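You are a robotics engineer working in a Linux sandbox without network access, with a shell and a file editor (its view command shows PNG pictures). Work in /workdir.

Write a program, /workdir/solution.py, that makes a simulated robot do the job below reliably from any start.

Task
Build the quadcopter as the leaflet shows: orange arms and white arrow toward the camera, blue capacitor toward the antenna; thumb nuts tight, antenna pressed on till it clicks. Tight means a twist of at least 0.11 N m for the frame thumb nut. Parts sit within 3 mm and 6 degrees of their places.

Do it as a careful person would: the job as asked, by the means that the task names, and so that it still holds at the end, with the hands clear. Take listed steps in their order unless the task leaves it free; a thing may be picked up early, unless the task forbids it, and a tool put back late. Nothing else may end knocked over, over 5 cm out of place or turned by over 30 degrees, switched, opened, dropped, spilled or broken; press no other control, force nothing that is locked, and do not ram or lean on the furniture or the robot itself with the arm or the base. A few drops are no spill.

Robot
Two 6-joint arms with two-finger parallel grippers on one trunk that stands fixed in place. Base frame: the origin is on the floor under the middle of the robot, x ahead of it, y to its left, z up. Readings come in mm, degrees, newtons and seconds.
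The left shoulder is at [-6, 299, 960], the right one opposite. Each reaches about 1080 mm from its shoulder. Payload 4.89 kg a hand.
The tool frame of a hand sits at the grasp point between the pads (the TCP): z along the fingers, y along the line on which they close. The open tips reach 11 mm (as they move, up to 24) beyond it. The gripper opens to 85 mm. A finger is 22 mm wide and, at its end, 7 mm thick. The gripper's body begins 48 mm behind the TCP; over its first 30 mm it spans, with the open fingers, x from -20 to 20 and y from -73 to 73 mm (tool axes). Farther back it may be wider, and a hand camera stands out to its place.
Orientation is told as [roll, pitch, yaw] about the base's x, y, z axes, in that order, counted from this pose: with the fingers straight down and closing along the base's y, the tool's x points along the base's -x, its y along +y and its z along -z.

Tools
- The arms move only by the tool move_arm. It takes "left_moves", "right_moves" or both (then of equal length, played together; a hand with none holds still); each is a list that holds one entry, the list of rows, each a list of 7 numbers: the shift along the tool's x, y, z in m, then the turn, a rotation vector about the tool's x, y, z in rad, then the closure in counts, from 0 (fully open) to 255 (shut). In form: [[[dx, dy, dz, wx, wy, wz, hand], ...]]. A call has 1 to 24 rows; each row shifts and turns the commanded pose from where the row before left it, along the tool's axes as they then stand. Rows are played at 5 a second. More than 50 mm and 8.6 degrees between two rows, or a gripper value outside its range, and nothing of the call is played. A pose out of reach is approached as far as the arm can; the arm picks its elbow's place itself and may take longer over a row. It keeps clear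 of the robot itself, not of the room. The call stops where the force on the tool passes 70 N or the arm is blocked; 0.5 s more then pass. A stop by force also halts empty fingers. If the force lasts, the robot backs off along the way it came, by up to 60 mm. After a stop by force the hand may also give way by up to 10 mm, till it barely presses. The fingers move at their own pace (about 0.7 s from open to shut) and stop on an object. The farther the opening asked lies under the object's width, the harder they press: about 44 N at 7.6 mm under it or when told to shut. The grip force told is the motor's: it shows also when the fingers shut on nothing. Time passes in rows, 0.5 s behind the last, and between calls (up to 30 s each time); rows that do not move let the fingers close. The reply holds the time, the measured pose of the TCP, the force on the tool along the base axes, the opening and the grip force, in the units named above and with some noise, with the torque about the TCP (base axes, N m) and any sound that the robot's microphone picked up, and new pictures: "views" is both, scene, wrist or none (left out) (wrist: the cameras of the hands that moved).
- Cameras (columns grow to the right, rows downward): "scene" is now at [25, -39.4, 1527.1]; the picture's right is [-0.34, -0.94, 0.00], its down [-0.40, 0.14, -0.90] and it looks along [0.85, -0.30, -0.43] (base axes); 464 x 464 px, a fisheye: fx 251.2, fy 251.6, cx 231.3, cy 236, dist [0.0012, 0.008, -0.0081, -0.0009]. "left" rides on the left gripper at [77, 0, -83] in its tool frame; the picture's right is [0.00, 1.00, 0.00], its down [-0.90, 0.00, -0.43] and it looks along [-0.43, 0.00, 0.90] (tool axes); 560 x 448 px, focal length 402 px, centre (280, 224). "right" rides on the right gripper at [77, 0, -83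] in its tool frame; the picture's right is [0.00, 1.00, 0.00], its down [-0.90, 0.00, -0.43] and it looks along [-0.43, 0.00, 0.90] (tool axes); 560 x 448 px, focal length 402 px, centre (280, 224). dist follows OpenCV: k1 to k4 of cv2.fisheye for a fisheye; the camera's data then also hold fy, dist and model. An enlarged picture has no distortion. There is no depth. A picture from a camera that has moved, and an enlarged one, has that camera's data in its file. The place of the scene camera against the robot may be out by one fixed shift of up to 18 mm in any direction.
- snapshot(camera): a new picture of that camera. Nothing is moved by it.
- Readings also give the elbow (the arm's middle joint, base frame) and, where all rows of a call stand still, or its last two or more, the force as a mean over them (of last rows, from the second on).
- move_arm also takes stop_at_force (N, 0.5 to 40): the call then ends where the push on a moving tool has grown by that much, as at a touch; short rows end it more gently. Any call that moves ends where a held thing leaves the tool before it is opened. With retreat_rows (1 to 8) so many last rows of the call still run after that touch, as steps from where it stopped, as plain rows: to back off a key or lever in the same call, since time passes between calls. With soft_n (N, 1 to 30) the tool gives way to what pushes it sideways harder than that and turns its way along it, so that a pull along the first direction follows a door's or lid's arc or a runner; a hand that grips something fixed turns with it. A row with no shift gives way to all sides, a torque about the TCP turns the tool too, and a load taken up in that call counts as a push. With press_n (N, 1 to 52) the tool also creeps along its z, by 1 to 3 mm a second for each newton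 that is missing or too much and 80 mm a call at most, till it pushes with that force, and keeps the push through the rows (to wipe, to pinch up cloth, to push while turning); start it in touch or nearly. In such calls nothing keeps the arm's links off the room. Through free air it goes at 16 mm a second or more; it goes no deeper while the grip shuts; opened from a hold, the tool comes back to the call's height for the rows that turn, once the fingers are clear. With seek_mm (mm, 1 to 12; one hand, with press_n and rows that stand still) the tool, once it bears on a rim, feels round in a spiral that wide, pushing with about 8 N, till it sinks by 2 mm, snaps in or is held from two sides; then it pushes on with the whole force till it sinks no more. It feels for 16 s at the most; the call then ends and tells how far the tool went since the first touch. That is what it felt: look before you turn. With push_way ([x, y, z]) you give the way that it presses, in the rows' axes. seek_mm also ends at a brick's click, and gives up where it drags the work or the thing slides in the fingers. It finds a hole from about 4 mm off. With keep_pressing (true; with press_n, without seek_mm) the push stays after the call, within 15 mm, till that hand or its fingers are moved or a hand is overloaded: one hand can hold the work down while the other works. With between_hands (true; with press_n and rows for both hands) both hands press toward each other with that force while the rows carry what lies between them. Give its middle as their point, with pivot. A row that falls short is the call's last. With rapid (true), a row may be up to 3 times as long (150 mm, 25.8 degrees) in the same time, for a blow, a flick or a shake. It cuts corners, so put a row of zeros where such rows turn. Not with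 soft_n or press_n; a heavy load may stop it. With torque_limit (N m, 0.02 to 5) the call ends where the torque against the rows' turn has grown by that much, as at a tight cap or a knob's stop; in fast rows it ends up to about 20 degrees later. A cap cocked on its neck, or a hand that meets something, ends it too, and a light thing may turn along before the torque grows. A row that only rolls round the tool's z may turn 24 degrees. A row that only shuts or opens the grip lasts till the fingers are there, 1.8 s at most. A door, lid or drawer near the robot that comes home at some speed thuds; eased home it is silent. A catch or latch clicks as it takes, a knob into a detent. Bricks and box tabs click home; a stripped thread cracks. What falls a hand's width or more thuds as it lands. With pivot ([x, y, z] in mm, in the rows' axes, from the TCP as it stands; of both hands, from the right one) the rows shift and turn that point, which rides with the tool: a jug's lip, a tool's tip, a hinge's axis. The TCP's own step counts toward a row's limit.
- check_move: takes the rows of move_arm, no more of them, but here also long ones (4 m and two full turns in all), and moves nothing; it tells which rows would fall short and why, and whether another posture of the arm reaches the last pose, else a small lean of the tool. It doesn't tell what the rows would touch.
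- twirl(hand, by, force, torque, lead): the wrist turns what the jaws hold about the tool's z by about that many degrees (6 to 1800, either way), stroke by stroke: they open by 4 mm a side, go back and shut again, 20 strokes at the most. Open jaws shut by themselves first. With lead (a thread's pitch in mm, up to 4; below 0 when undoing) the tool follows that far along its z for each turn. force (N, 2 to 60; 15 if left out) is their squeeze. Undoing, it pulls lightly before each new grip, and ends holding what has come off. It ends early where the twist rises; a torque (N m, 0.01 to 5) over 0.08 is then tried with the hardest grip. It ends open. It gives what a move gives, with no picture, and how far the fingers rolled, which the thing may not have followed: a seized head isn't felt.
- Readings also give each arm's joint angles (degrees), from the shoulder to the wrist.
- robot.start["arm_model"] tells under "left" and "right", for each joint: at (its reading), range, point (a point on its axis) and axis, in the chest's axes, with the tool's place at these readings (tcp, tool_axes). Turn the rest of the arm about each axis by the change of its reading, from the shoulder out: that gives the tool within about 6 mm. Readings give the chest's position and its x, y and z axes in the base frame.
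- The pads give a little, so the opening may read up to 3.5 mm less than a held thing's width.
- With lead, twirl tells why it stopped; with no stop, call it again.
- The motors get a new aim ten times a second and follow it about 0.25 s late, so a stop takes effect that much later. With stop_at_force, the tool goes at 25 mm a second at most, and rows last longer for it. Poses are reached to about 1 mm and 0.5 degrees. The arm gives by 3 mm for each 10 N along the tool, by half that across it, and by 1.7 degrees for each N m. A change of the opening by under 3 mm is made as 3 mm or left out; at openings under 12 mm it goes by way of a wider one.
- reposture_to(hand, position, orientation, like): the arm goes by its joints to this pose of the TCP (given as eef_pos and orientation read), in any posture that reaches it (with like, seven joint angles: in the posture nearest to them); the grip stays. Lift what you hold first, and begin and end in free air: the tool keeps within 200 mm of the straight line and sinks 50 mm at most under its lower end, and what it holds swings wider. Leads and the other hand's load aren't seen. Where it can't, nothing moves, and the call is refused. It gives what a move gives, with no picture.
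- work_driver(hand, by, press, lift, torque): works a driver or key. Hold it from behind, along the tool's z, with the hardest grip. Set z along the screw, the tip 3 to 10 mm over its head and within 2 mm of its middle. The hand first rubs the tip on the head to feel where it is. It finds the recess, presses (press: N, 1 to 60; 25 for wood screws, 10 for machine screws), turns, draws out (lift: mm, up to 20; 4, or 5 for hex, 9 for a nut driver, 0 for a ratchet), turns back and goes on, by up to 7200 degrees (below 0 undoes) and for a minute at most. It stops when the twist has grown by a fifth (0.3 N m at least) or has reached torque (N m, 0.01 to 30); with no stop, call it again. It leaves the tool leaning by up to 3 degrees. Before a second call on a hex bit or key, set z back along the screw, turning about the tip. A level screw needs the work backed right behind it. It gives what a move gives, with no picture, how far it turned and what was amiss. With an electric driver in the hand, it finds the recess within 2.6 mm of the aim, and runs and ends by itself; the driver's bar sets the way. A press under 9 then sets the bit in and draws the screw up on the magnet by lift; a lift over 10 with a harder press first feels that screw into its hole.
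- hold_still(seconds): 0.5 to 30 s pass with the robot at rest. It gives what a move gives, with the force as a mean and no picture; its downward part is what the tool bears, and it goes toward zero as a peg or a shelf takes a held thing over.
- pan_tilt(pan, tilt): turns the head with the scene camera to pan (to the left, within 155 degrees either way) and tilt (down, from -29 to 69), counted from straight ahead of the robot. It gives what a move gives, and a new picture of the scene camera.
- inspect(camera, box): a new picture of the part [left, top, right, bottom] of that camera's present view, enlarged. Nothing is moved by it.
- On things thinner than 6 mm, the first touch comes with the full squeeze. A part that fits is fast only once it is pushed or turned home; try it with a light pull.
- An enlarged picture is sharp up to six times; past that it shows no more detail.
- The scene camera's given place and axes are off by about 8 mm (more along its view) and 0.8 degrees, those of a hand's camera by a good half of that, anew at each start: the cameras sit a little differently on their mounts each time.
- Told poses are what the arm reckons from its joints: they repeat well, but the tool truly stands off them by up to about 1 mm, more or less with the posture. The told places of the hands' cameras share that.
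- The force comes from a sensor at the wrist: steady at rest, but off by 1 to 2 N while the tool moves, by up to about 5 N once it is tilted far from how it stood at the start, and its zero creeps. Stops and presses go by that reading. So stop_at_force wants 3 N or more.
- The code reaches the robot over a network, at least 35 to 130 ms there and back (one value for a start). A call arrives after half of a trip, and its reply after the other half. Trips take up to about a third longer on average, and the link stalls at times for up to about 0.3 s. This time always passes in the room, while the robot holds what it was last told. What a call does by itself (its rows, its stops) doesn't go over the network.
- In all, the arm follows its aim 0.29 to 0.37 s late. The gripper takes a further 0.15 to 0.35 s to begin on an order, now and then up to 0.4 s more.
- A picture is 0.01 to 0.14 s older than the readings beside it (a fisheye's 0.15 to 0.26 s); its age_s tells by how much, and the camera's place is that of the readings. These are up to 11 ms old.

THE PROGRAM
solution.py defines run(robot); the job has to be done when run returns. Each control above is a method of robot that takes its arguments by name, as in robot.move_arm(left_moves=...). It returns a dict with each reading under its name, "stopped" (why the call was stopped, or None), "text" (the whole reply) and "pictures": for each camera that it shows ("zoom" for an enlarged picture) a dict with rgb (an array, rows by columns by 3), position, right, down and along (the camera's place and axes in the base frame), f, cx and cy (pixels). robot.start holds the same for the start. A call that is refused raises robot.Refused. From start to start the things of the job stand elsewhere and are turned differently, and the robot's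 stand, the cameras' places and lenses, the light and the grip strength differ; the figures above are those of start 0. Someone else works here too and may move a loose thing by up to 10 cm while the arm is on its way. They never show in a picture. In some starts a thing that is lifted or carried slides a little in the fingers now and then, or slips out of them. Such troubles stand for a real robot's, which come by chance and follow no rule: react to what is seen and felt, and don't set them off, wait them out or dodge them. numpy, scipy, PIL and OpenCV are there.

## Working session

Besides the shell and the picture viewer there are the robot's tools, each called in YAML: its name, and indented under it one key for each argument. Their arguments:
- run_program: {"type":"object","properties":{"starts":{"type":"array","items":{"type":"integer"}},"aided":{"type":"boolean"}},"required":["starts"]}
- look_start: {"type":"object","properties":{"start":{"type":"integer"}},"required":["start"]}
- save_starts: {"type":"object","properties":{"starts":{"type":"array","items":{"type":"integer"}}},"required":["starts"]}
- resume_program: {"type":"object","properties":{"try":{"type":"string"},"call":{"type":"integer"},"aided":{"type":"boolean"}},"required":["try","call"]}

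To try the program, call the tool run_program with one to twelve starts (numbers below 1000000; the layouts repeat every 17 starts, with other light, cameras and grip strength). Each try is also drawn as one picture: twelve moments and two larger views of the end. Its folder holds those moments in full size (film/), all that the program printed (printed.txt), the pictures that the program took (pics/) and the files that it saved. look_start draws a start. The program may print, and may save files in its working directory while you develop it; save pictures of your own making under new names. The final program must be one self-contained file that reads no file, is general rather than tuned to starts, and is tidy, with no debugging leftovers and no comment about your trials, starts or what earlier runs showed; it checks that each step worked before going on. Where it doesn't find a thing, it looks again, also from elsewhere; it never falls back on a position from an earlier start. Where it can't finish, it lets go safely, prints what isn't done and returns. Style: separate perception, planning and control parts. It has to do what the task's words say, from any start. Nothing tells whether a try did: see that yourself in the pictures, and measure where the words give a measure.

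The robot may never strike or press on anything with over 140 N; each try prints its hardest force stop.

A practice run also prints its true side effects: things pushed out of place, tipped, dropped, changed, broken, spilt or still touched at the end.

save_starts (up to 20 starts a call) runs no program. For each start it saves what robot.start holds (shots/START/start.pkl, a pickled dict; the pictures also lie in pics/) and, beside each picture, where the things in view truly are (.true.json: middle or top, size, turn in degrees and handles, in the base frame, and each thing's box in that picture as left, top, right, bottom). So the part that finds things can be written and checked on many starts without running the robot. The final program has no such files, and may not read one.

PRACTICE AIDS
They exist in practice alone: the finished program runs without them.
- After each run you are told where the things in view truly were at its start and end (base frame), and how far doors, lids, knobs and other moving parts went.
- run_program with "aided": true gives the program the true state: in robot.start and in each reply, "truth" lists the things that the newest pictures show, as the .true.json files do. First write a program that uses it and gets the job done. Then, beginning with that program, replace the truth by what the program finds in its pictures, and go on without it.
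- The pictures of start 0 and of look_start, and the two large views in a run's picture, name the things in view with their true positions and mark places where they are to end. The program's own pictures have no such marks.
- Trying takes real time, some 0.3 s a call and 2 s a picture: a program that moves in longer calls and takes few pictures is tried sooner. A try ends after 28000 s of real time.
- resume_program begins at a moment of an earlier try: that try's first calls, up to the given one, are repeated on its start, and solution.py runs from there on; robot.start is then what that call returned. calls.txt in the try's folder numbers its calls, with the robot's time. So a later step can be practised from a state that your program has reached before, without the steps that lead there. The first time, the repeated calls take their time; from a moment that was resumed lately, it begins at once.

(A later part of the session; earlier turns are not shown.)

```bash
cd /workdir; sed -n 2330,2771p solution.py
```

```text
    def survey(self):
        """Maps the bench and calibrates both cameras."""
        views = self.sweep()
        for hand in self.arms.hands:
            hand.eye.gains = colour_gains([view.raw for view in views if view.eye is hand.eye])
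        self.bench.map_out(views)
        for hand in self.arms.hands:
            hand.kinematics.bench_ends = self.bench.outline[np.abs(self.bench.outline[:, 1]) > 0.9]
        self.bench.review(views, (*MOTOR_ARMS, BOTTOM_PLATE))
        plates, motor_arms = self.bench.of_kind(BOTTOM_PLATE), self.bench.of_kind(*MOTOR_ARMS)
        if not plates or not motor_arms:
            raise Trouble("the bottom plate and the motor arms are not all in sight")
        middle = np.mean([part.centre for part in motor_arms], axis=0) - (40, 0, 0)
        self.calibrate(self.arms.right, plates[0])
        self.calibrate(self.arms.left, min(motor_arms, key=lambda part: np.linalg.norm(part.centre - middle)))
        self.bench.map_out(views)
        self.bench.review(views)
        self.bench.search_missing(views)
        return True

    def calibrate(self, hand, part):
        """Learns how the camera sits on its mount, by looking at a part from all round."""
        hand.eye.error, views, support = np.eye(4), [], 0.0
        for span, yaw, tilt in CALIBRATION_VIEWS:
            if self.aim_camera(hand, part.centre, span, yaw, tilt):
                views.append(hand.close_view(part.vertices(), 30))
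                support = self.bench.calibrate(part, views)
        if len(views) < 5 or support < 0.65:
            raise Trouble(f"the {hand.side} camera could not be calibrated")

    def study(self, spot):
        """Looks closely at a place from three sides."""
        views = []
        for hand in sorted(self.arms.hands, key=lambda hand: np.linalg.norm((hand.kinematics.base - spot)[:2])):
            hand.set_opening(FULLY_OPEN)
            views += [hand.wide_view() for yaw in STUDY_YAWS
                      if self.aim_camera(hand, (*spot[:2], TABLE_Z + 15), 260, yaw, 20)]
            if len(views) > 1:
                return self.bench.scrutinise(views)

    def look_for(self, kind, spot=None):
        """Looks at the spot, then at the whole bench and at the drone, till no part of this kind is missing."""
        if spot is not None:
            self.study(spot)
        if self.bench.missing()[kind]:
            self.bench.scrutinise(self.sweep())
        if self.bench.missing()[kind] and self.bench.fitted:
            self.study(self.bench.drone().centre)

    def find(self, kind):
        """Makes sure that a loose part of this kind is known."""
        for _ in SWEEP_YAWS:
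            if not self.bench.of_kind(kind):
                self.look_for(kind)
        if not self.bench.of_kind(kind):
            raise Impasse(f"no {kind.name} is to be seen")

    def examine(self, hand, part, grip):
        """Measures a part and its neighbours from over the grip; tells whether the part lay as expected."""
        bench, expected = self.bench, part.pose
        self.arms.travel(hand, raised(part.pose @ grip.tool, LIFT), aside=50)
        hand.set_opening(FULLY_OPEN)
        wide = hand.wide_view()
        bench.review([wide])
        if part not in bench.loose:
            if bench.missing()[part.kind]:
                self.look_for(part.kind, part.centre)
            return False
        if distance(part.pose, expected) > 15 or angle_between(part.pose, expected) > 15:
            return False
        views = [hand.close_view(part.vertices(), 40)]
        self.arms.travel(hand, raised(part.pose @ grip.tool, 55))
        views.append(hand.close_view(part.vertices(), 30))
        for other in bench.loose:
            if other is not part and part.near(other, 50):
                fit = bench.measure(other, [wide, views[-1]])
                other.pose = fit.pose if fit.support > GOOD_FIT and fit.length > 40 else other.pose
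        fit = bench.identify(part, views)
        if fit.support < FAIR_FIT:
            bench.loose.remove(part)
            raise Trouble(f"the {part.kind.name} does not look as it should")
        part.pose = part.kind.turned_like(fit.pose, expected)
        return True

    def inspect_drone(self):
        """The fitted parts that two views from opposite sides do not show in their places."""
        hand, views = self.arms.right, []
        hand.set_opening(FULLY_OPEN)
        for yaw in (70, -70):
            if self.aim_camera(hand, self.bench.drone().centre, 300, yaw, 30):
                views.append(hand.wide_view())
                self.bench.measure_drone(views[-1])
        return self.bench.out_of_place(views)


NUDGES = (0, 0, 1, -1, 2, -2)   # along the tool's x, the way in which a single view is least sure
THREAD_PITCH = 0.7
NUT_START = 5.2                 # a nut that stops no higher than this over its seat has met the thread
TIGHT, TIGHT_ENOUGH = 0.19, 0.14    # N m
DRAG_FORCE = 5.0
GIVE = 0.3                      # mm for each newton that the arm pushes with


class Handler:
    """Picks parts up, sets them down and fits them."""

    def __init__(self, arms, scout):
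        self.arms, self.scout, self.bench = arms, scout, arms.bench

    def take(self, transfer):
        """Picks the part up, if it lies as the plan needs it; tells whether it did."""
        hand, grip, part = transfer.hand, transfer.grip, transfer.part
        part.pose = transfer.start
        if not self.scout.examine(hand, part, grip):
            return False
        tool, relief = part.pose @ grip.tool, Relief(self.bench.bodies(but=[part]))
        cost = tool_costs(hand.kinematics, relief, tool[None], grip.width, transfer.play)[0]
        if np.isinf(cost) or is_buried(self.bench, part):
            return False

        def backed_off(length):
            """The grip's pose, moved up in the plane of the pads."""
            return shift(*length * unit(UP - tool[2, 1] * tool[:3, 1])) @ tool

        if np.linalg.norm((backed_off(55) - hand.aim)[:2, 3]) > 2 or angle_between(tool, hand.aim) > 3:
            self.arms.travel(hand, backed_off(55))
        hand.set_opening(grip.width + 2 * transfer.play)
        if not hand.feel(backed_off(2 * bool(grip.plunge)), 5, 4) and grip.plunge:
            hand.feel(backed_off(-grip.plunge), 1, 3)
        if hand.pose[2, 3] - tool[2, 3] > 2.5:
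            raise Trouble(f"the fingers met something beside the {part.kind.name}")
        hand.set_opening(0)
        if not hand.grips(grip.width):
            hand.set_opening(max(hand.opening, grip.width) + 2 * RELEASE_PLAY)
            raise Trouble(f"the fingers did not close on the {part.kind.name}")
        hand.load = Load(part, grip, inverse(hand.pose) @ part.pose)
        hand.load.in_hand[1, 3] = inverse(grip.tool)[1, 3]
        self.bench.loose.remove(part)
        self.bench.held.append(part)
        hand.move([raised(hand.aim, 30)], 15)
        self.measure_load(hand, hand.close_view(), exactly=transfer.final)
        return True

    def measure_load(self, hand, view, exactly):
        hand.check_load()
        self.bench.measure_held(hand.load.part, view, exactly)
        hand.note_load()

    def measure_drone_and_load(self, hand, view):
        if not self.bench.measure_drone(view):
            raise Trouble("the drone is not where it was")
        self.measure_load(hand, view, exactly=True)

    def let_go(self, hand):
        """Opens the fingers and lifts them off."""
        load, hand.load = hand.load, None
        load.part.pose = hand.pose @ load.in_hand
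        self.bench.held.remove(load.part)
        self.bench.loose.append(load.part)
        hand.set_opening(load.grip.width + 2 * RELEASE_PLAY)
        hand.move([raised(hand.aim, 45)], 12)

    def lower_and_let_go(self, hand, tool):
        if not hand.feel(raised(tool, 3 + hand.load.grip.plunge), 4, 3):
            hand.feel(raised(tool, -5), 1, 3)
        self.let_go(hand)

    def set_down(self, hand, goal):
        """Sets the held part down at the goal, once a look has shown that the place is still free."""
        part = hand.load.part
        self.arms.travel(hand, raised(hand.load.tool_for(goal), 40))
        view = hand.wide_view()
        self.measure_load(hand, view, exactly=False)
        self.bench.review([view])
        points = place(goal, part.kind.rough_skin)
        if Relief(self.bench.loose).height(points, 3).max() > TABLE_Z + 1:
            raise Trouble(f"something lies where the {part.kind.name} was to go")
        hand.move([raised(hand.load.tool_for(goal), hand.aim[2, 3] - hand.load.tool_for(goal)[2, 3])])
        self.lower_and_let_go(hand, hand.load.tool_for(goal))

    def drag(self, move):
        """Draws a part along with the fingertips, and looks where it has got to."""
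        hand, part = move.hand, move.part
        hand.set_opening(0)
        self.arms.travel(hand, raised(move.tool, 30))
        if hand.feel(raised(move.tool, 4), 4, 3) or hand.feel(raised(move.tool, -5), 1, 3):
            hand.follow([raised(hand.aim, -DRAG_FORCE * GIVE)], pause=1)
            hand.feel(shift(*move.way) @ hand.aim, 3, 15)
        hand.mishaps.append(move.tool)
        hand.move([raised(hand.aim, 45)], 12)
        self.bench.loose.remove(part)
        self.scout.look_for(part.kind, part.centre + move.way / 2)

    def empty(self, hand):
        """Sets down what the hand still holds, and forgets a part that it has lost."""
        load = hand.load
        if load:
            hand.wait()
        if load and hand.opening < 2:
            hand.load = None
            self.bench.held.remove(load.part)
        elif load:
            load.grip = replace(load.grip, width=hand.opening)
            goal = Planner(self.bench, load.part).resting_place(hand, load.grip)
            if goal is None:
                raise Impasse(f"there is no room to set the {load.part.kind.name} down")
            self.arms.travel(hand, raised(goal @ load.grip.tool, 25))
            self.lower_and_let_go(hand, goal @ load.grip.tool)

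    def insert(self, hand, seat):
        """Slides the held part down over its pins; tells how high over its seat it has come to rest."""
        bench, load = self.bench, hand.load
        kind = load.part.kind

        def tool_at(level):
            return raised(load.tool_for(levelled(bench.site) @ seat), level)

        above = max(kind.slide + 4, STUD_TOP + 8 - seat[2, 3]) + 25
        self.arms.travel(hand, tool_at(above), aside=65)
        self.measure_drone_and_load(hand, hand.close_view(place(bench.site, BOTTOM_PLATE.vertices)))
        self.arms.travel(hand, tool_at(above))
        if hand.feel(tool_at(kind.slide + 6), 5, 5):
            raise Trouble(f"the {kind.name} met something on the way to its pins")
        height = kind.slide
        for attempt, nudge in enumerate(NUDGES):
            hand.move([tool_at(height + 3)])
            view = hand.close_view(place(bench.site @ seat, kind.vertices), 50)
            if attempt:
                self.measure_drone_and_load(hand, view)
            bench.measure_together(load.part, view)
            hand.note_load()
            sideways = nudge * unit(hand.pose[:3, 0] * (1, 1, 0))
            hand.line_up(shift(*sideways) @ tool_at(height + 1.5), load.in_hand[:3, 3])
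            for level, stride in ((height - 3, 1), (2.5, 3), (-5, 1)):
                touched = level < height and hand.feel(shift(*sideways) @ tool_at(level), stride, 5 + attempt)
                if touched:
                    break
            height = hand.pose[2, 3] - tool_at(0)[2, 3]
            if height < (NUT_START if kind is NUT else 2.2):
                return height
        if height < kind.slide - 3:
            return height
        raise Trouble(f"the {kind.name} does not go onto its pins")

    def regrip(self, hand, level, roll):
        """Lets go of a nut, rolls back, and grips it again with the TCP at this height."""
        rows = [hand.row(shift(z=-1.5))]
        hand.aim_fingers(25)
        hand.play(rows + [hand.row(STILL)] + hand.rows_rolling_to(roll) + [hand.row(STILL)])
        idle_twist = hand.twist
        rows = [hand.row(shift(z=hand.pose[2, 3] - level)), hand.row(STILL)]
        hand.aim_fingers(0)
        hand.play(rows + [hand.row(STILL)])
        hand.aim = hand.pose
        hand.check_load()
        return idle_twist

    def screw_down(self, hand, seat, height):
        """Runs the held nut down its stud stroke by stroke, then tightens it in small steps. The hand presses
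        down while it turns, so that the drone does not turn along."""
        level = TABLE_Z + seat[2, 3] + 4 + fingertip(hand.opening)
        turned, stops = 0.0, 0
        for _ in range(14):
            start = hand.roll
            stopped = hand.play([hand.row(shift(z=2.2))] + hand.rows_rolling_to(165), torque_limit=0.09)
            turned, stops = turned + hand.roll - start, stops + 1 if stopped else 0
            if stops and turned > 1800 or stops > 1:
                break
            self.regrip(hand, level + max(height - turned / 360 * THREAD_PITCH, 0), -165)
        for _ in range(3):
            idle_twist, twists = self.regrip(hand, level, min(hand.roll, 0)), [0.0]
            hand.play([hand.row(shift(z=3.5)), hand.row(STILL)])
            while np.mean(twists[-2:]) < TIGHT and len(twists) < 20:
                hand.play([hand.row(turn("z", 3))] * 2)
                twists.append(hand.twist - idle_twist)
            hand.play([hand.row(shift(z=-2))])
            hand.aim = hand.pose
            if np.mean(sorted(twists)[-3:]) >= TIGHT_ENOUGH:
                return
        self.let_go(hand)
        raise Impasse("a thumb nut does not come tight")

    def press_home(self, hand):
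        """Presses the held antenna straight down, a little harder each time; tells whether it has clicked."""
        idle, clicked = hand.force[2], False
        while not clicked and hand.force[2] - idle < 32 and distance(hand.aim, hand.pose) < 14:
            hand.follow([raised(hand.aim, -1.5)], 0.8, pause=1)
            clicked = bool(hand.heard)
        hand.follow([raised(hand.aim, max(hand.force[2] - idle, 0) * GIVE)], 2)
        return clicked

    def fit(self, hand, seat):
        """Fits the held part, lets go of it and checks that it is home."""
        part = hand.load.part
        height = self.insert(hand, seat)
        if part.kind is NUT:
            self.screw_down(hand, seat, height)
        home = part.kind is not ANTENNA or self.press_home(hand)
        self.let_go(hand)
        if part.kind not in (NUT, ANTENNA):
            points = [*place(self.bench.site @ seat, part.kind.vertices), *place(self.bench.site, at_height(STUDS, 0))]
            home = self.bench.is_seated(part, seat, hand.close_view(points, 50))
        if not home:
            self.bench.loose.remove(part)
            raise Trouble(f"the {part.kind.name} has not gone home")
        self.bench.add_to_drone(part, seat)


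# ======================================================================================================
# The job
# ======================================================================================================

MISREADINGS = (ValueError, IndexError, cv2.error)   # what a picture that makes no sense does to the sums


class Job:
    """Takes the leaflet's steps in their order, and tries again where one goes wrong."""

    def __init__(self, robot):
        self.setbacks = (Trouble, robot.Refused, *MISREADINGS)
        self.bench = Bench()
        self.arms = Arms(robot, self.bench)
        self.scout = Scout(self.arms)
        self.handler = Handler(self.arms, self.scout)
        self.move = None    # the one under way

    def build(self):
        self.persist(self.scout.survey, attempts=4)
        self.persist(self.place_bottom_plate)
        for kind, seat in LEAFLET_STEPS:
            self.persist(self.advance, kind, seat)
        self.persist(self.inspect)

    def persist(self, step, *arguments, attempts=30):
        """Repeats a step till it tells that it is done, and puts things straight after each trouble."""
        troubled = False
        for _ in range(attempts):
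            try:
                if troubled:
                    self.recover()
                    troubled = False
                if step(*arguments):
                    return
            except self.setbacks as trouble:
                print(f"Trying again: {trouble}.")
                if not troubled:
                    self.note_mishap()
                troubled = True
        raise Impasse("too many tries")

    def recover(self):
        """Empties the hands, and looks at how things lie where the trouble arose."""
        spot = self.move and self.move.hand.pose[:3, 3]
        for hand in self.arms.hands:
            if hand.pose[2, 3] < TABLE_Z + 130:
                hand.follow([raised(hand.pose, 40)], 12)
            self.handler.empty(hand)
        if self.move:
            self.scout.look_for(self.move.part.kind, spot)
            self.move = None

    def note_mishap(self):
        """Has the planner shun the pose at which the move has failed, unless the part has merely slipped."""
        move = self.move
        if isinstance(move, Drag):
            move.hand.mishaps.append(move.tool)
        elif move and (not move.hand.load or move.hand.grips(move.grip.width)):
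            move.hand.mishaps.append((move.goal if move.hand.load else move.start) @ move.grip.tool)
            move.part.misses += not move.hand.load

    def carry_out(self, move):
        """Tells whether the move has fitted its part."""
        self.move, site, fitted = move, self.bench.site, len(self.bench.fitted)
        if isinstance(move, Drag):
            self.handler.drag(move)
        elif self.handler.take(move):
            if move.final:
                self.handler.fit(move.hand, inverse(site) @ move.goal)
            else:
                self.handler.set_down(move.hand, move.goal)
        self.move = None
        return len(self.bench.fitted) > fitted

    def place_bottom_plate(self):
        """Brings the bottom plate to where the drone has room, unless it lies there already."""
        bench, hand = self.bench, self.arms.right
        self.scout.find(BOTTOM_PLATE)
        plate = bench.of_kind(BOTTOM_PLATE)[-1]
        for site in building_sites(bench, plate, hand.kinematics)[:20]:
            bench.site = site
            if np.allclose(site, plate.pose):
                bench.add_to_drone(plate, np.eye(4))
                return True
            move = (clearing(bench, self.arms.hands, on_site(bench))
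                    or Planner(bench, plate).direct(hand, site, BOTTOM_PLATE.grips))
            if move:
                return self.carry_out(move)
        move = clearing(bench, self.arms.hands, [plate])
        return self.carry_out(move) if move else self.look_afresh(BOTTOM_PLATE)

    def advance(self, kind, seat):
        """Makes one move toward a step of the leaflet; tells whether the step is done."""
        bench = self.bench
        self.scout.find(kind)
        for part in bench.of_kind(kind):
            if kind not in (NUT, ANTENNA) and kind.alike(part.pose, bench.site @ seat, 2.5, 5):   # fallen into place
                bench.add_to_drone(part, seat)
                return True
        move = next_move(bench, self.arms.right, self.arms.left, kind, seat)
        return self.carry_out(move) if move else self.look_afresh(kind)

    def look_afresh(self, kind):
        """Where no move can be found, the parts may not lie as they are thought to."""
        spot = self.bench.of_kind(kind)[0].centre
        self.bench.forget(kind)
        self.scout.look_for(kind, spot)
        raise Trouble(f"there is no way to grip the {kind.name}")

    def inspect(self):
        unseen = [part.kind.name for part in self.scout.inspect_drone()]
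        print(f"Fitted, but not seen in place: {', '.join(unseen)}." if unseen else "The quadcopter is built.")
        return True

    def withdraw(self):
        """Sets down what is still held and takes both hands away."""
        for hand, _ in itertools.product(self.arms.hands, range(3)):
            try:
                self.handler.empty(hand)
                self.arms.park(hand, self.arms.relief())
            except (Impasse, *self.setbacks) as trouble:
                print(f"While withdrawing: {trouble}.")


def run(robot):
    job = Job(robot)
    try:
        job.build()
    except Impasse as impasse:
        steps = [BOTTOM_PLATE] + [kind for kind, _ in LEAFLET_STEPS]
        print(f"Stopped: {impasse}. Not fitted:", ", ".join(kind.name for kind in steps[len(job.bench.fitted):]))
    job.withdraw()
```

run_program:
  starts: [306,307,308,309]
  aided: false

```text
start 306: the program ran to its end; ended at 1583 s after 770 calls; force stops 0; side effects: none; picture: runs/033_start306/film.png
truly, at the start (base frame, mm): bottom plate middle [908.0, -247.0, 767.0], turned 100.0 degrees; orange motor arm middle [727.0, 145.0, 763.0], turned 55.0 degrees; standoff middle [761.0, -510.0, 758.0], turned 23.0 degrees; orange motor arm middle [883.0, 0.0, 769.0], turned -91.0 degrees; teal motor arm middle [833.0, 0.0, 769.0], turned -91.0 degrees; standoff middle [737.0, -604.0, 754.0], turned 167.0 degrees; teal motor arm middle [933.0, -1.0, 769.0], turned -91.0 degrees; standoff middle [802.0, -575.0, 758.0], turned 1.0 degrees; clamp plate middle [781.0, -702.0, 770.0], turned -147.0 degrees; speed controller board middle [885.0, -486.0, 749.0], turned -90.0 degrees; nose camera middle [811.0, 126.0, 757.0], turned -91.0 degrees; top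 plate middle [867.0, -691.0, 755.0], turned -2.0 degrees; frame thumb nut middle [791.0, -475.0, 750.0], turned -90.0 degrees; tail antenna middle [897.0, 129.0, 780.0], turned -91.0 degrees
truly, at the end (base frame, mm): bottom plate middle [843.0, -307.0, 767.0], turned 89.0 degrees; orange motor arm middle [898.0, -233.0, 765.0], turned 45.0 degrees; standoff middle [821.0, -331.0, 772.0], turned 97.0 degrees; orange motor arm middle [787.0, -232.0, 765.0], turned 135.0 degrees; teal motor arm middle [898.0, -367.0, 765.0], turned -46.0 degrees; teal motor arm middle [786.0, -366.0, 765.0], turned -136.0 degrees; clamp plate middle [843.0, -300.0, 768.0], turned 89.0 degrees; speed controller board middle [843.0, -308.0, 766.0], turned 89.0 degrees; flight controller board middle [843.0, -300.0, 773.0], turned 90.0 degrees; top plate middle [843.0, -300.0, 788.0], turned -91.0 degrees; frame thumb nut middle [821.0, -332.0, 795.0], turned 35.0 degrees; frame thumb nut middle [863.0, -332.0, 795.0], turned -132.0 degrees; tail antenna middle [842.0, -382.0, 791.0], turned -131.0 degrees
The quadcopter is built.

start 307: the program ran to its end; ended at 1717 s after 866 calls; force stops 0; side effects: none; picture: runs/033_start307/film.png
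truly, at the start (base frame, mm): bottom plate middle [928.0, -282.0, 767.0], turned 169.0 degrees; orange motor arm middle [841.0, -11.0, 769.0], turned -87.0 degrees; standoff middle [817.0, -439.0, 754.0], turned -145.0 degrees; orange motor arm middle [941.0, -6.0, 769.0], turned -87.0 degrees; standoff middle [784.0, -707.0, 754.0], turned -131.0 degrees; teal motor arm middle [891.0, -9.0, 769.0], turned -87.0 degrees; teal motor arm middle [991.0, -4.0, 769.0], turned -87.0 degrees; standoff middle [826.0, -677.0, 758.0], turned -34.0 degrees; clamp plate middle [913.0, -709.0, 767.0], turned -141.0 degrees; speed controller board middle [935.0, -487.0, 749.0], turned -90.0 degrees; nose camera middle [834.0, 93.0, 757.0], turned 144.0 degrees; top plate middle [916.0, -688.0, 755.0], turned 0.0 degrees; frame thumb nut middle [841.0, -475.0, 750.0], turned -90.0 degrees; frame thumb nut middle [898.0, -559.0, 750.0], turned -61.0 degrees; frame thumb nut middle [934.0, -619.0, 750.0], turned -66.0 degrees; tail antenna middle [946.0, 124.0, 780.0], turned -87.0 degrees
truly, at the end (base frame, mm): bottom plate middle [892.0, -297.0, 767.0], turned 89.0 degrees; orange motor arm middle [837.0, -221.0, 765.0], turned 134.0 degrees; orange motor arm middle [948.0, -223.0, 765.0], turned 45.0 degrees; teal motor arm middle [946.0, -357.0, 765.0], turned -46.0 degrees; standoff middle [870.0, -321.0, 772.0], turned 47.0 degrees; teal motor arm middle [835.0, -355.0, 765.0], turned -136.0 degrees; clamp plate middle [892.0, -290.0, 768.0], turned 89.0 degrees; speed controller board middle [892.0, -298.0, 766.0], turned 89.0 degrees; flight controller board middle [892.0, -289.0, 773.0], turned 89.0 degrees; nose camera middle [893.0, -223.0, 764.0], turned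 89.0 degrees; top plate middle [892.0, -289.0, 788.0], turned -91.0 degrees; frame thumb nut middle [870.0, -321.0, 795.0], turned 92.0 degrees; frame thumb nut middle [912.0, -322.0, 795.0], turned -127.0 degrees; tail antenna middle [890.0, -371.0, 791.0], turned -131.0 degrees
Trying again: the fingers did not close on the top plate.
The quadcopter is built.

start 308: the program ran to its end; ended at 1625 s after 823 calls; force stops 0; side effects: none; picture: runs/033_start308/film.png
truly, at the start (base frame, mm): bottom plate middle [849.0, -203.0, 767.0], turned 154.0 degrees; orange motor arm middle [706.0, 13.0, 764.0], turned -116.0 degrees; standoff middle [735.0, -466.0, 758.0], turned 10.0 degrees; orange motor arm middle [843.0, 47.0, 769.0], turned -90.0 degrees; standoff middle [903.0, -641.0, 758.0], turned -47.0 degrees; teal motor arm middle [793.0, 47.0, 769.0], turned -90.0 degrees; standoff middle [881.0, -572.0, 758.0], turned 146.0 degrees; teal motor arm middle [893.0, 47.0, 769.0], turned -90.0 degrees; standoff middle [823.0, -541.0, 758.0], turned -134.0 degrees; clamp plate middle [906.0, -504.0, 763.0], turned 156.0 degrees; speed controller board middle [835.0, -436.0, 749.0], turned -90.0 degrees; flight controller board middle [893.0, -443.0, 748.0], turned -90.0 degrees; nose camera middle [725.0, 170.0, 757.0], turned -91.0 degrees; top plate middle [816.0, -638.0, 755.0], turned 0.0 degrees; frame thumb nut middle [723.0, -411.0, 750.0], turned 87.0 degrees; frame thumb nut middle [998.0, -499.0, 746.0], turned -113.0 degrees
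truly, at the end (base frame, mm): bottom plate middle [788.0, -258.0, 767.0], turned 91.0 degrees; orange motor arm middle [843.0, -183.0, 765.0], turned 46.0 degrees; standoff middle [767.0, -219.0, 772.0], turned -48.0 degrees; orange motor arm middle [733.0, -183.0, 765.0], turned 134.0 degrees; teal motor arm middle [844.0, -318.0, 765.0], turned -46.0 degrees; teal motor arm middle [732.0, -318.0, 765.0], turned -135.0 degrees; standoff middle [767.0, -283.0, 772.0], turned -49.0 degrees; clamp plate middle [788.0, -251.0, 768.0], turned -90.0 degrees; nose camera middle [788.0, -184.0, 764.0], turned 91.0 degrees; top plate middle [788.0, -251.0, 788.0], turned 90.0 degrees; frame thumb nut middle [768.0, -283.0, 795.0], turned 90.0 degrees; frame thumb nut middle [810.0, -282.0, 795.0], turned 4.0 degrees; tail antenna middle [789.0, -333.0, 791.0], turned -113.0 degrees; plate tray middle [811.0, -535.0, 748.0], turned -90.0 degrees
Trying again: the fingers did not close on the teal motor arm.
The quadcopter is built.

start 309: the program ran to its end; ended at 1695 s after 809 calls; force stops 0; side effects: none; picture: runs/033_start309/film.png
truly, at the start (base frame, mm): bottom plate middle [849.0, -214.0, 767.0], turned 77.0 degrees; orange motor arm middle [728.0, 80.0, 767.0], turned -70.0 degrees; standoff middle [690.0, -354.0, 754.0], turned 36.0 degrees; orange motor arm middle [849.0, 93.0, 769.0], turned -93.0 degrees; standoff middle [946.0, -450.0, 754.0], turned -45.0 degrees; teal motor arm middle [799.0, 96.0, 769.0], turned -93.0 degrees; standoff middle [691.0, -477.0, 754.0], turned 179.0 degrees; teal motor arm middle [899.0, 91.0, 769.0], turned -93.0 degrees; standoff middle [983.0, -511.0, 754.0], turned 40.0 degrees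; clamp plate middle [824.0, -437.0, 764.0], turned -90.0 degrees; speed controller board middle [835.0, -387.0, 749.0], turned -90.0 degrees; flight controller board middle [893.0, -393.0, 748.0], turned -90.0 degrees; nose camera middle [746.0, 195.0, 757.0], turned -27.0 degrees; top plate middle [816.0, -588.0, 755.0], turned 0.0 degrees; frame thumb nut middle [741.0, -375.0, 750.0], turned -90.0 degrees; frame thumb nut middle [780.0, -437.0, 750.0], turned -110.0 degrees
truly, at the end (base frame, mm): bottom plate middle [789.0, -199.0, 767.0], turned 90.0 degrees; orange motor arm middle [735.0, -123.0, 765.0], turned 134.0 degrees; orange motor arm middle [846.0, -125.0, 765.0], turned 44.0 degrees; teal motor arm middle [844.0, -259.0, 765.0], turned -46.0 degrees; teal motor arm middle [733.0, -258.0, 765.0], turned -135.0 degrees; standoff middle [768.0, -223.0, 772.0], turned 122.0 degrees; clamp plate middle [789.0, -191.0, 768.0], turned 90.0 degrees; speed controller board middle [789.0, -199.0, 766.0], turned 90.0 degrees; flight controller board middle [789.0, -191.0, 773.0], turned 90.0 degrees; top plate middle [789.0, -191.0, 788.0], turned 90.0 degrees; frame thumb nut middle [810.0, -223.0, 795.0], turned -83.0 degrees; frame thumb nut middle [768.0, -223.0, 795.0], turned -151.0 degrees; tail antenna middle [789.0, -273.0, 791.0], turned -127.0 degrees; plate tray middle [812.0, -484.0, 748.0], turned -90.0 degrees
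The quadcopter is built.
```

View /workdir/runs/033_start307/film.png

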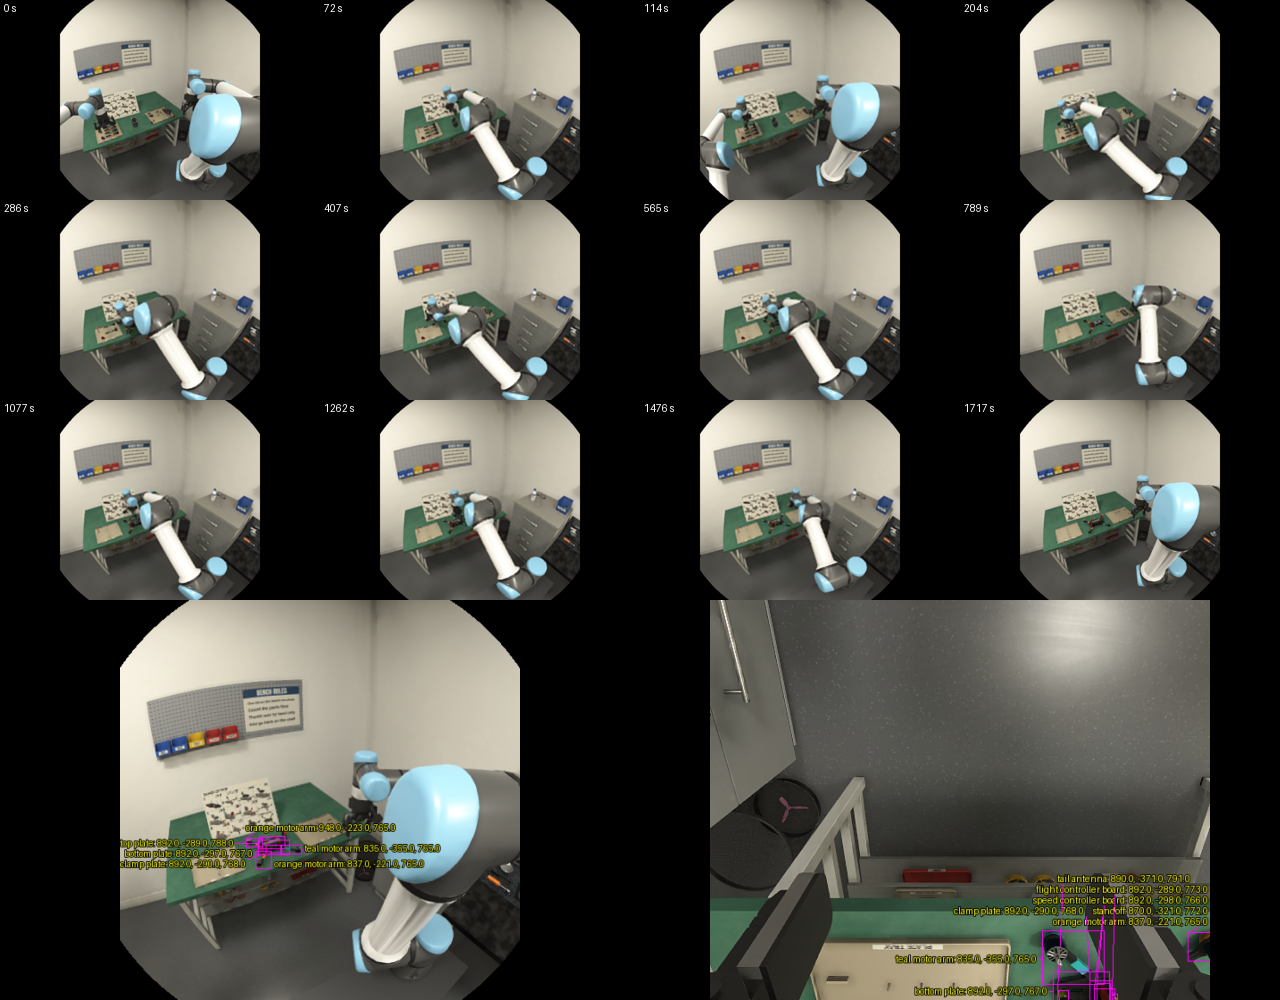

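```bash
cd /workdir; ls runs/033_start307; cat runs/033_start307/printed.txt | tail -20; cp solution.py /workdir/dev/final_033.py; ls runs/033_start307/film
```

```text
calls.txt
film
film.png
pics
printed.txt
solution.py
Trying again: the fingers did not close on the top plate.
The quadcopter is built.
00_0s.png
01_72s.png
02_114s.png
03_204s.png
04_286s.png
05_407s.png
06_565s.png
07_789s.png
08_1077s.png
09_1262s.png
10_1476s.png
11_1717s.png
```

```bash
cd /workdir; cat > dev/ends.py <<'E'
import sys,glob,cv2,numpy as np
rows=[]
for d in sorted(glob.glob(f'runs/{sys.argv[1]}_start*')):
    p=sorted(glob.glob(d+'/pics/*_right.png'),key=lambda s:int(s.split('/')[-1].split('_')[0]))[-2:]
    ims=[cv2.imread(x) for x in p]
    im=np.vstack(ims); cv2.putText(im,d.split('_')[-1],(5,20),0,0.7,(0,255,255),2)
    rows.append(cv2.resize(im,None,fx=0.8,fy=0.8,interpolation=cv2.INTER_AREA))
cv2.imwrite('pics/a.png',np.hstack(rows))
E
python3 dev/ends.py 033; tail -c 1500 runs/033_start307/calls.txt; grep -n "torque_limit" runs/033_start307/calls.txt | head -3 | cut -c1-400
```

```text
 s move_arm
799 1599.3 s move_arm
800 1600.5 s move_arm
801 1601.5 s move_arm
802 1602.5 s move_arm
803 1603.6 s move_arm
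804 1604.7 s move_arm
805 1605.7 s move_arm
806 1606.8 s move_arm
807 1607.7 s move_arm
808 1609.4 s move_arm
809 1611.2 s move_arm
810 1617.0 s move_arm
811 1621.1 s move_arm
812 1621.9 s move_arm
813 1622.0 s snapshot
814 1622.3 s inspect
815 1623.8 s move_arm
816 1623.8 s inspect
817 1627.2 s move_arm
818 1630.2 s move_arm
819 1631.5 s move_arm
820 1633.1 s move_arm
821 1633.2 s inspect
822 1636.7 s move_arm
823 1636.8 s snapshot
824 1638.3 s move_arm
825 1640.9 s move_arm
826 1643.0 s move_arm
827 1644.3 s move_arm
828 1646.1 s move_arm
829 1651.0 s move_arm
830 1655.7 s move_arm
831 1657.5 s move_arm
832 1657.6 s snapshot
833 1658.7 s inspect
834 1660.2 s move_arm
835 1660.2 s inspect
836 1663.0 s move_arm
837 1665.8 s move_arm
838 1667.1 s move_arm
839 1668.7 s move_arm
840 1668.8 s inspect
841 1673.9 s move_arm
842 1674.0 s inspect
843 1676.3 s move_arm
844 1679.3 s move_arm
845 1680.6 s move_arm
846 1680.6 s inspect
847 1682.2 s move_arm
848 1683.9 s move_arm
849 1684.8 s move_arm
850 1687.2 s move_arm
851 1688.5 s move_arm
852 1689.8 s move_arm
853 1691.0 s move_arm
854 1692.2 s move_arm
855 1693.5 s move_arm
856 1694.7 s move_arm
857 1696.0 s move_arm
858 1697.2 s move_arm
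859 1698.9 s move_arm
860 1700.8 s move_arm
861 1702.6 s move_arm
862 1706.6 s move_arm
863 1706.6 s snapshot
864 1711.7 s move_arm
865 1711.8 s snapshot
866 1716.9 s move_arm
```

View /workdir/pics/a.png

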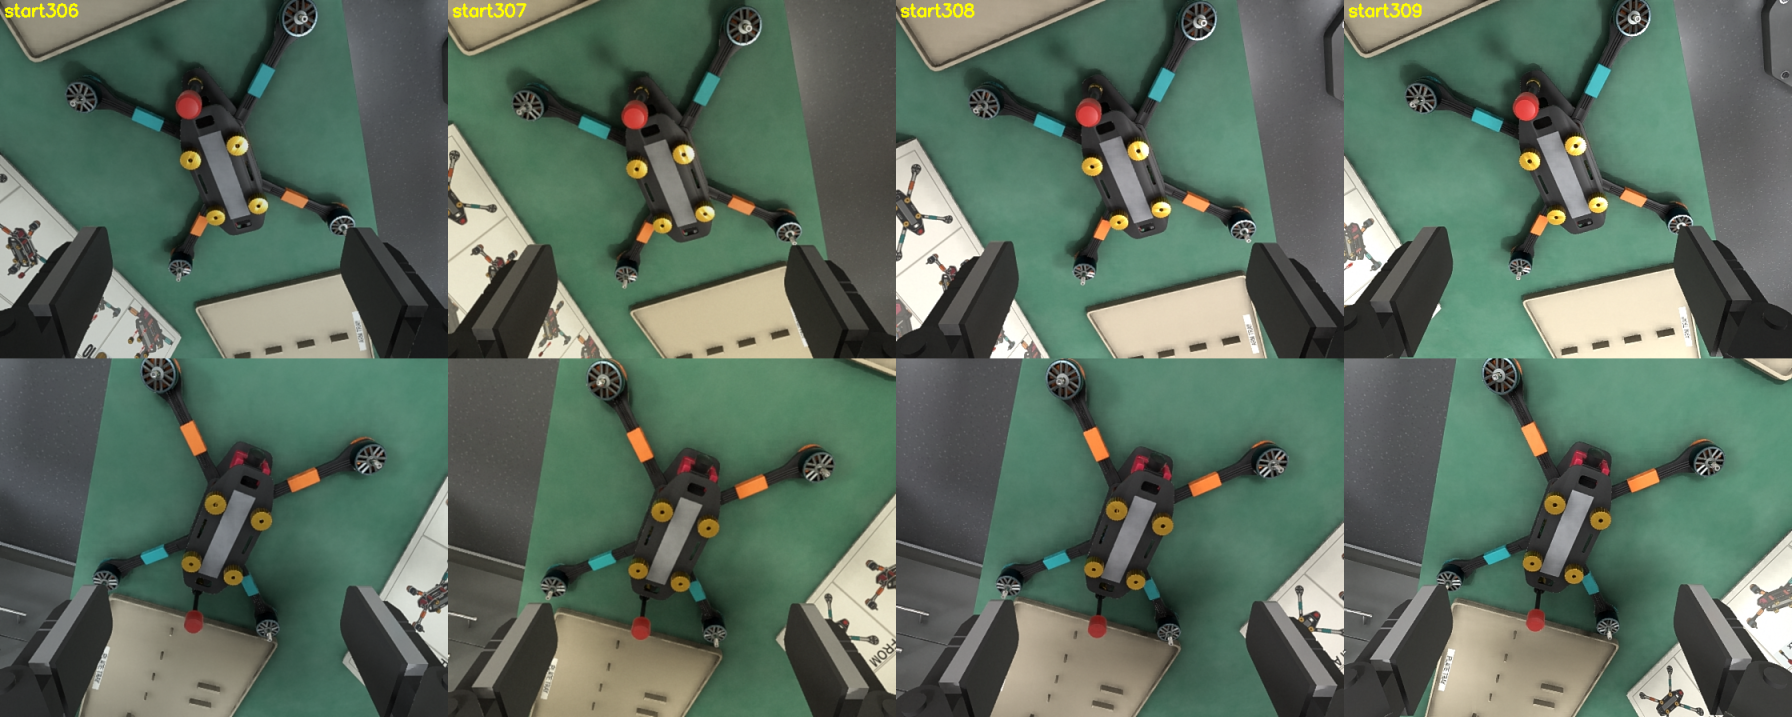

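run_program:
  starts: [310,311,312,313]
  aided: false

```text
start 310: the program ran to its end; ended at 1766 s after 830 calls; force stops 0; side effects: none; picture: runs/034_start310/film.png
truly, at the start (base frame, mm): bottom plate middle [853.0, -244.0, 767.0], turned 109.0 degrees; orange motor arm middle [743.0, -3.0, 769.0], turned -90.0 degrees; standoff middle [758.0, -485.0, 758.0], turned -61.0 degrees; orange motor arm middle [843.0, -3.0, 769.0], turned -90.0 degrees; teal motor arm middle [793.0, -3.0, 769.0], turned -90.0 degrees; standoff middle [728.0, -655.0, 758.0], turned 111.0 degrees; teal motor arm middle [893.0, -3.0, 769.0], turned -90.0 degrees; standoff middle [692.0, -534.0, 754.0], turned -69.0 degrees; clamp plate middle [838.0, -718.0, 767.0], turned 43.0 degrees; speed controller board middle [838.0, -490.0, 749.0], turned -89.0 degrees; flight controller board middle [896.0, -495.0, 748.0], turned -89.0 degrees; nose camera middle [991.0, 106.0, 753.0], turned -109.0 degrees; top plate middle [822.0, -691.0, 755.0], turned 1.0 degrees; frame thumb nut middle [719.0, -474.0, 750.0], turned 112.0 degrees; frame thumb nut middle [745.0, -526.0, 750.0], turned -89.0 degrees; frame thumb nut middle [687.0, -676.0, 746.0], turned -26.0 degrees
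truly, at the end (base frame, mm): bottom plate middle [792.0, -310.0, 767.0], turned 88.0 degrees; orange motor arm middle [737.0, -234.0, 765.0], turned 134.0 degrees; orange motor arm middle [849.0, -236.0, 765.0], turned 46.0 degrees; standoff middle [770.0, -334.0, 772.0], turned 20.0 degrees; teal motor arm middle [846.0, -371.0, 765.0], turned -46.0 degrees; standoff middle [772.0, -270.0, 772.0], turned 54.0 degrees; teal motor arm middle [734.0, -368.0, 765.0], turned -137.0 degrees; clamp plate middle [792.0, -302.0, 768.0], turned -92.0 degrees; nose camera middle [795.0, -237.0, 764.0], turned 88.0 degrees; top plate middle [792.0, -303.0, 788.0], turned -92.0 degrees; frame thumb nut middle [770.0, -334.0, 795.0], turned 95.0 degrees; frame thumb nut middle [772.0, -270.0, 795.0], turned -99.0 degrees; frame thumb nut middle [812.0, -335.0, 795.0], turned -165.0 degrees; tail antenna middle [789.0, -385.0, 791.0], turned -8.0 degrees; plate tray middle [818.0, -586.0, 748.0], turned -90.0 degrees
Trying again: the top plate does not look as it should.
Trying again: the right arm did not get there (stopped in row 8 (right hand): the held thing left the tool; the commanded pose is now the measured one).
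The quadcopter is built.

start 311: the program ran to its end; ended at 1549 s after 782 calls; force stops 0; side effects: none; picture: runs/034_start311/film.png
truly, at the start (base frame, mm): bottom plate middle [818.0, -276.0, 767.0], turned -36.0 degrees; orange motor arm middle [723.0, -48.0, 766.0], turned -55.0 degrees; orange motor arm middle [846.0, -6.0, 769.0], turned -86.0 degrees; standoff middle [835.0, -568.0, 758.0], turned -41.0 degrees; teal motor arm middle [796.0, -10.0, 769.0], turned -86.0 degrees; standoff middle [818.0, -600.0, 758.0], turned -125.0 degrees; teal motor arm middle [896.0, -3.0, 769.0], turned -86.0 degrees; standoff middle [708.0, -652.0, 758.0], turned 37.0 degrees; clamp plate middle [895.0, -591.0, 764.0], turned -87.0 degrees; speed controller board middle [835.0, -487.0, 749.0], turned -90.0 degrees; flight controller board middle [893.0, -493.0, 748.0], turned -90.0 degrees; nose camera middle [734.0, 112.0, 757.0], turned 26.0 degrees; top plate middle [816.0, -688.0, 755.0], turned 0.0 degrees; frame thumb nut middle [741.0, -475.0, 750.0], turned -90.0 degrees; frame thumb nut middle [689.0, -610.0, 746.0], turned 27.0 degrees; frame thumb nut middle [744.0, -522.0, 750.0], turned -30.0 degrees
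truly, at the end (base frame, mm): bottom plate middle [792.0, -280.0, 767.0], turned -90.0 degrees; orange motor arm middle [736.0, -354.0, 765.0], turned -135.0 degrees; orange motor arm middle [847.0, -355.0, 765.0], turned -46.0 degrees; teal motor arm middle [736.0, -221.0, 765.0], turned 135.0 degrees; standoff middle [771.0, -255.0, 772.0], turned -166.0 degrees; teal motor arm middle [848.0, -220.0, 765.0], turned 45.0 degrees; clamp plate middle [792.0, -288.0, 768.0], turned -91.0 degrees; speed controller board middle [792.0, -279.0, 766.0], turned -91.0 degrees; nose camera middle [792.0, -354.0, 764.0], turned -90.0 degrees; top plate middle [792.0, -287.0, 788.0], turned -90.0 degrees; frame thumb nut middle [771.0, -255.0, 795.0], turned -131.0 degrees; frame thumb nut middle [813.0, -255.0, 795.0], turned 43.0 degrees; tail antenna middle [792.0, -205.0, 791.0], turned -114.0 degrees; plate tray middle [811.0, -585.0, 748.0], turned -90.0 degrees
The quadcopter is built.

start 312: the program ran to its end; ended at 1606 s after 821 calls; force stops 0; side effects: none; picture: runs/034_start312/film.png
truly, at the start (base frame, mm): bottom plate middle [806.0, -183.0, 767.0], turned 107.0 degrees; orange motor arm middle [746.0, -5.0, 764.0], turned 84.0 degrees; standoff middle [795.0, -361.0, 758.0], turned 142.0 degrees; orange motor arm middle [843.0, 97.0, 769.0], turned -90.0 degrees; standoff middle [759.0, -510.0, 758.0], turned 127.0 degrees; teal motor arm middle [793.0, 97.0, 769.0], turned -90.0 degrees; standoff middle [673.0, -450.0, 745.0], turned -79.0 degrees; teal motor arm middle [893.0, 97.0, 769.0], turned -90.0 degrees; standoff middle [900.0, -435.0, 758.0], turned 174.0 degrees; clamp plate middle [705.0, -604.0,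 762.0], turned 140.0 degrees; speed controller board middle [835.0, -386.0, 749.0], turned -90.0 degrees; flight controller board middle [727.0, -401.0, 748.0], turned -110.0 degrees; nose camera middle [989.0, 229.0, 753.0], turned -28.0 degrees; top plate middle [816.0, -588.0, 755.0], turned 0.0 degrees; frame thumb nut middle [903.0, -334.0, 746.0], turned 141.0 degrees; frame thumb nut middle [865.0, -520.0, 750.0], turned 27.0 degrees
truly, at the end (base frame, mm): bottom plate middle [789.0, -196.0, 767.0], turned 88.0 degrees; orange motor arm middle [847.0, -123.0, 765.0], turned 44.0 degrees; orange motor arm middle [735.0, -120.0, 765.0], turned 134.0 degrees; teal motor arm middle [844.0, -257.0, 765.0], turned -46.0 degrees; standoff middle [768.0, -219.0, 772.0], turned 104.0 degrees; teal motor arm middle [733.0, -254.0, 765.0], turned -136.0 degrees; clamp plate middle [790.0, -189.0, 768.0], turned -92.0 degrees; speed controller board middle [789.0, -197.0, 766.0], turned 88.0 degrees; nose camera middle [792.0, -123.0, 764.0], turned 88.0 degrees; top plate middle [790.0, -188.0, 788.0], turned 88.0 degrees; frame thumb nut middle [809.0, -221.0, 795.0], turned -177.0 degrees; frame thumb nut middle [768.0, -220.0, 795.0], turned 78.0 degrees; tail antenna middle [787.0, -270.0, 791.0], turned -126.0 degrees; plate tray middle [812.0, -485.0, 748.0], turned -90.0 degrees
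The quadcopter is built.

start 313: the program ran to its end; ended at 1687 s after 831 calls; force stops 0; side effects: none; picture: runs/034_start313/film.png
truly, at the start (base frame, mm): bottom plate middle [794.0, -189.0, 767.0], turned -152.0 degrees; orange motor arm middle [714.0, 91.0, 769.0], turned -87.0 degrees; standoff middle [736.0, -406.0, 758.0], turned -146.0 degrees; orange motor arm middle [814.0, 96.0, 769.0], turned -87.0 degrees; standoff middle [641.0, -597.0, 754.0], turned -178.0 degrees; teal motor arm middle [764.0, 94.0, 769.0], turned -87.0 degrees; standoff middle [804.0, -516.0, 758.0], turned 74.0 degrees; teal motor arm middle [864.0, 99.0, 769.0], turned -87.0 degrees; standoff middle [881.0, -566.0, 754.0], turned 178.0 degrees; clamp plate middle [641.0, -490.0, 760.0], turned -90.0 degrees; speed controller board middle [785.0, -386.0, 749.0], turned -90.0 degrees; flight controller board middle [843.0, -393.0, 748.0], turned -90.0 degrees; nose camera middle [726.0, 239.0, 757.0], turned -35.0 degrees; top plate middle [766.0, -588.0, 755.0], turned 0.0 degrees; frame thumb nut middle [715.0, -357.0, 750.0], turned -176.0 degrees; frame thumb nut middle [897.0, -425.0, 746.0], turned 57.0 degrees
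truly, at the end (base frame, mm): bottom plate middle [743.0, -182.0, 767.0], turned -92.0 degrees; orange motor arm middle [797.0, -257.0, 765.0], turned -46.0 degrees; orange motor arm middle [686.0, -255.0, 765.0], turned -135.0 degrees; standoff middle [763.0, -221.0, 772.0], turned 152.0 degrees; teal motor arm middle [688.0, -121.0, 765.0], turned 135.0 degrees; standoff middle [723.0, -156.0, 772.0], turned -167.0 degrees; teal motor arm middle [799.0, -123.0, 765.0], turned 45.0 degrees; clamp plate middle [743.0, -189.0, 768.0], turned 88.0 degrees; nose camera middle [740.0, -255.0, 764.0], turned -92.0 degrees; top plate middle [743.0, -189.0, 788.0], turned 88.0 degrees; frame thumb nut middle [765.0, -158.0, 795.0], turned -139.0 degrees; frame thumb nut middle [723.0, -156.0, 795.0], turned -99.0 degrees; tail antenna middle [745.0, -107.0, 791.0], turned -106.0 degrees; plate tray middle [765.0, -484.0, 748.0], turned -92.0 degrees
Trying again: the right arm did not get there (stopped in row 5 (right hand): the held thing left the tool; the commanded pose is now the measured one).
Trying again: the standoff has slid in the fingers.
The quadcopter is built.
```

```bash
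cd /workdir; python3 dev/ends.py 034
```

```text
(no output)
```

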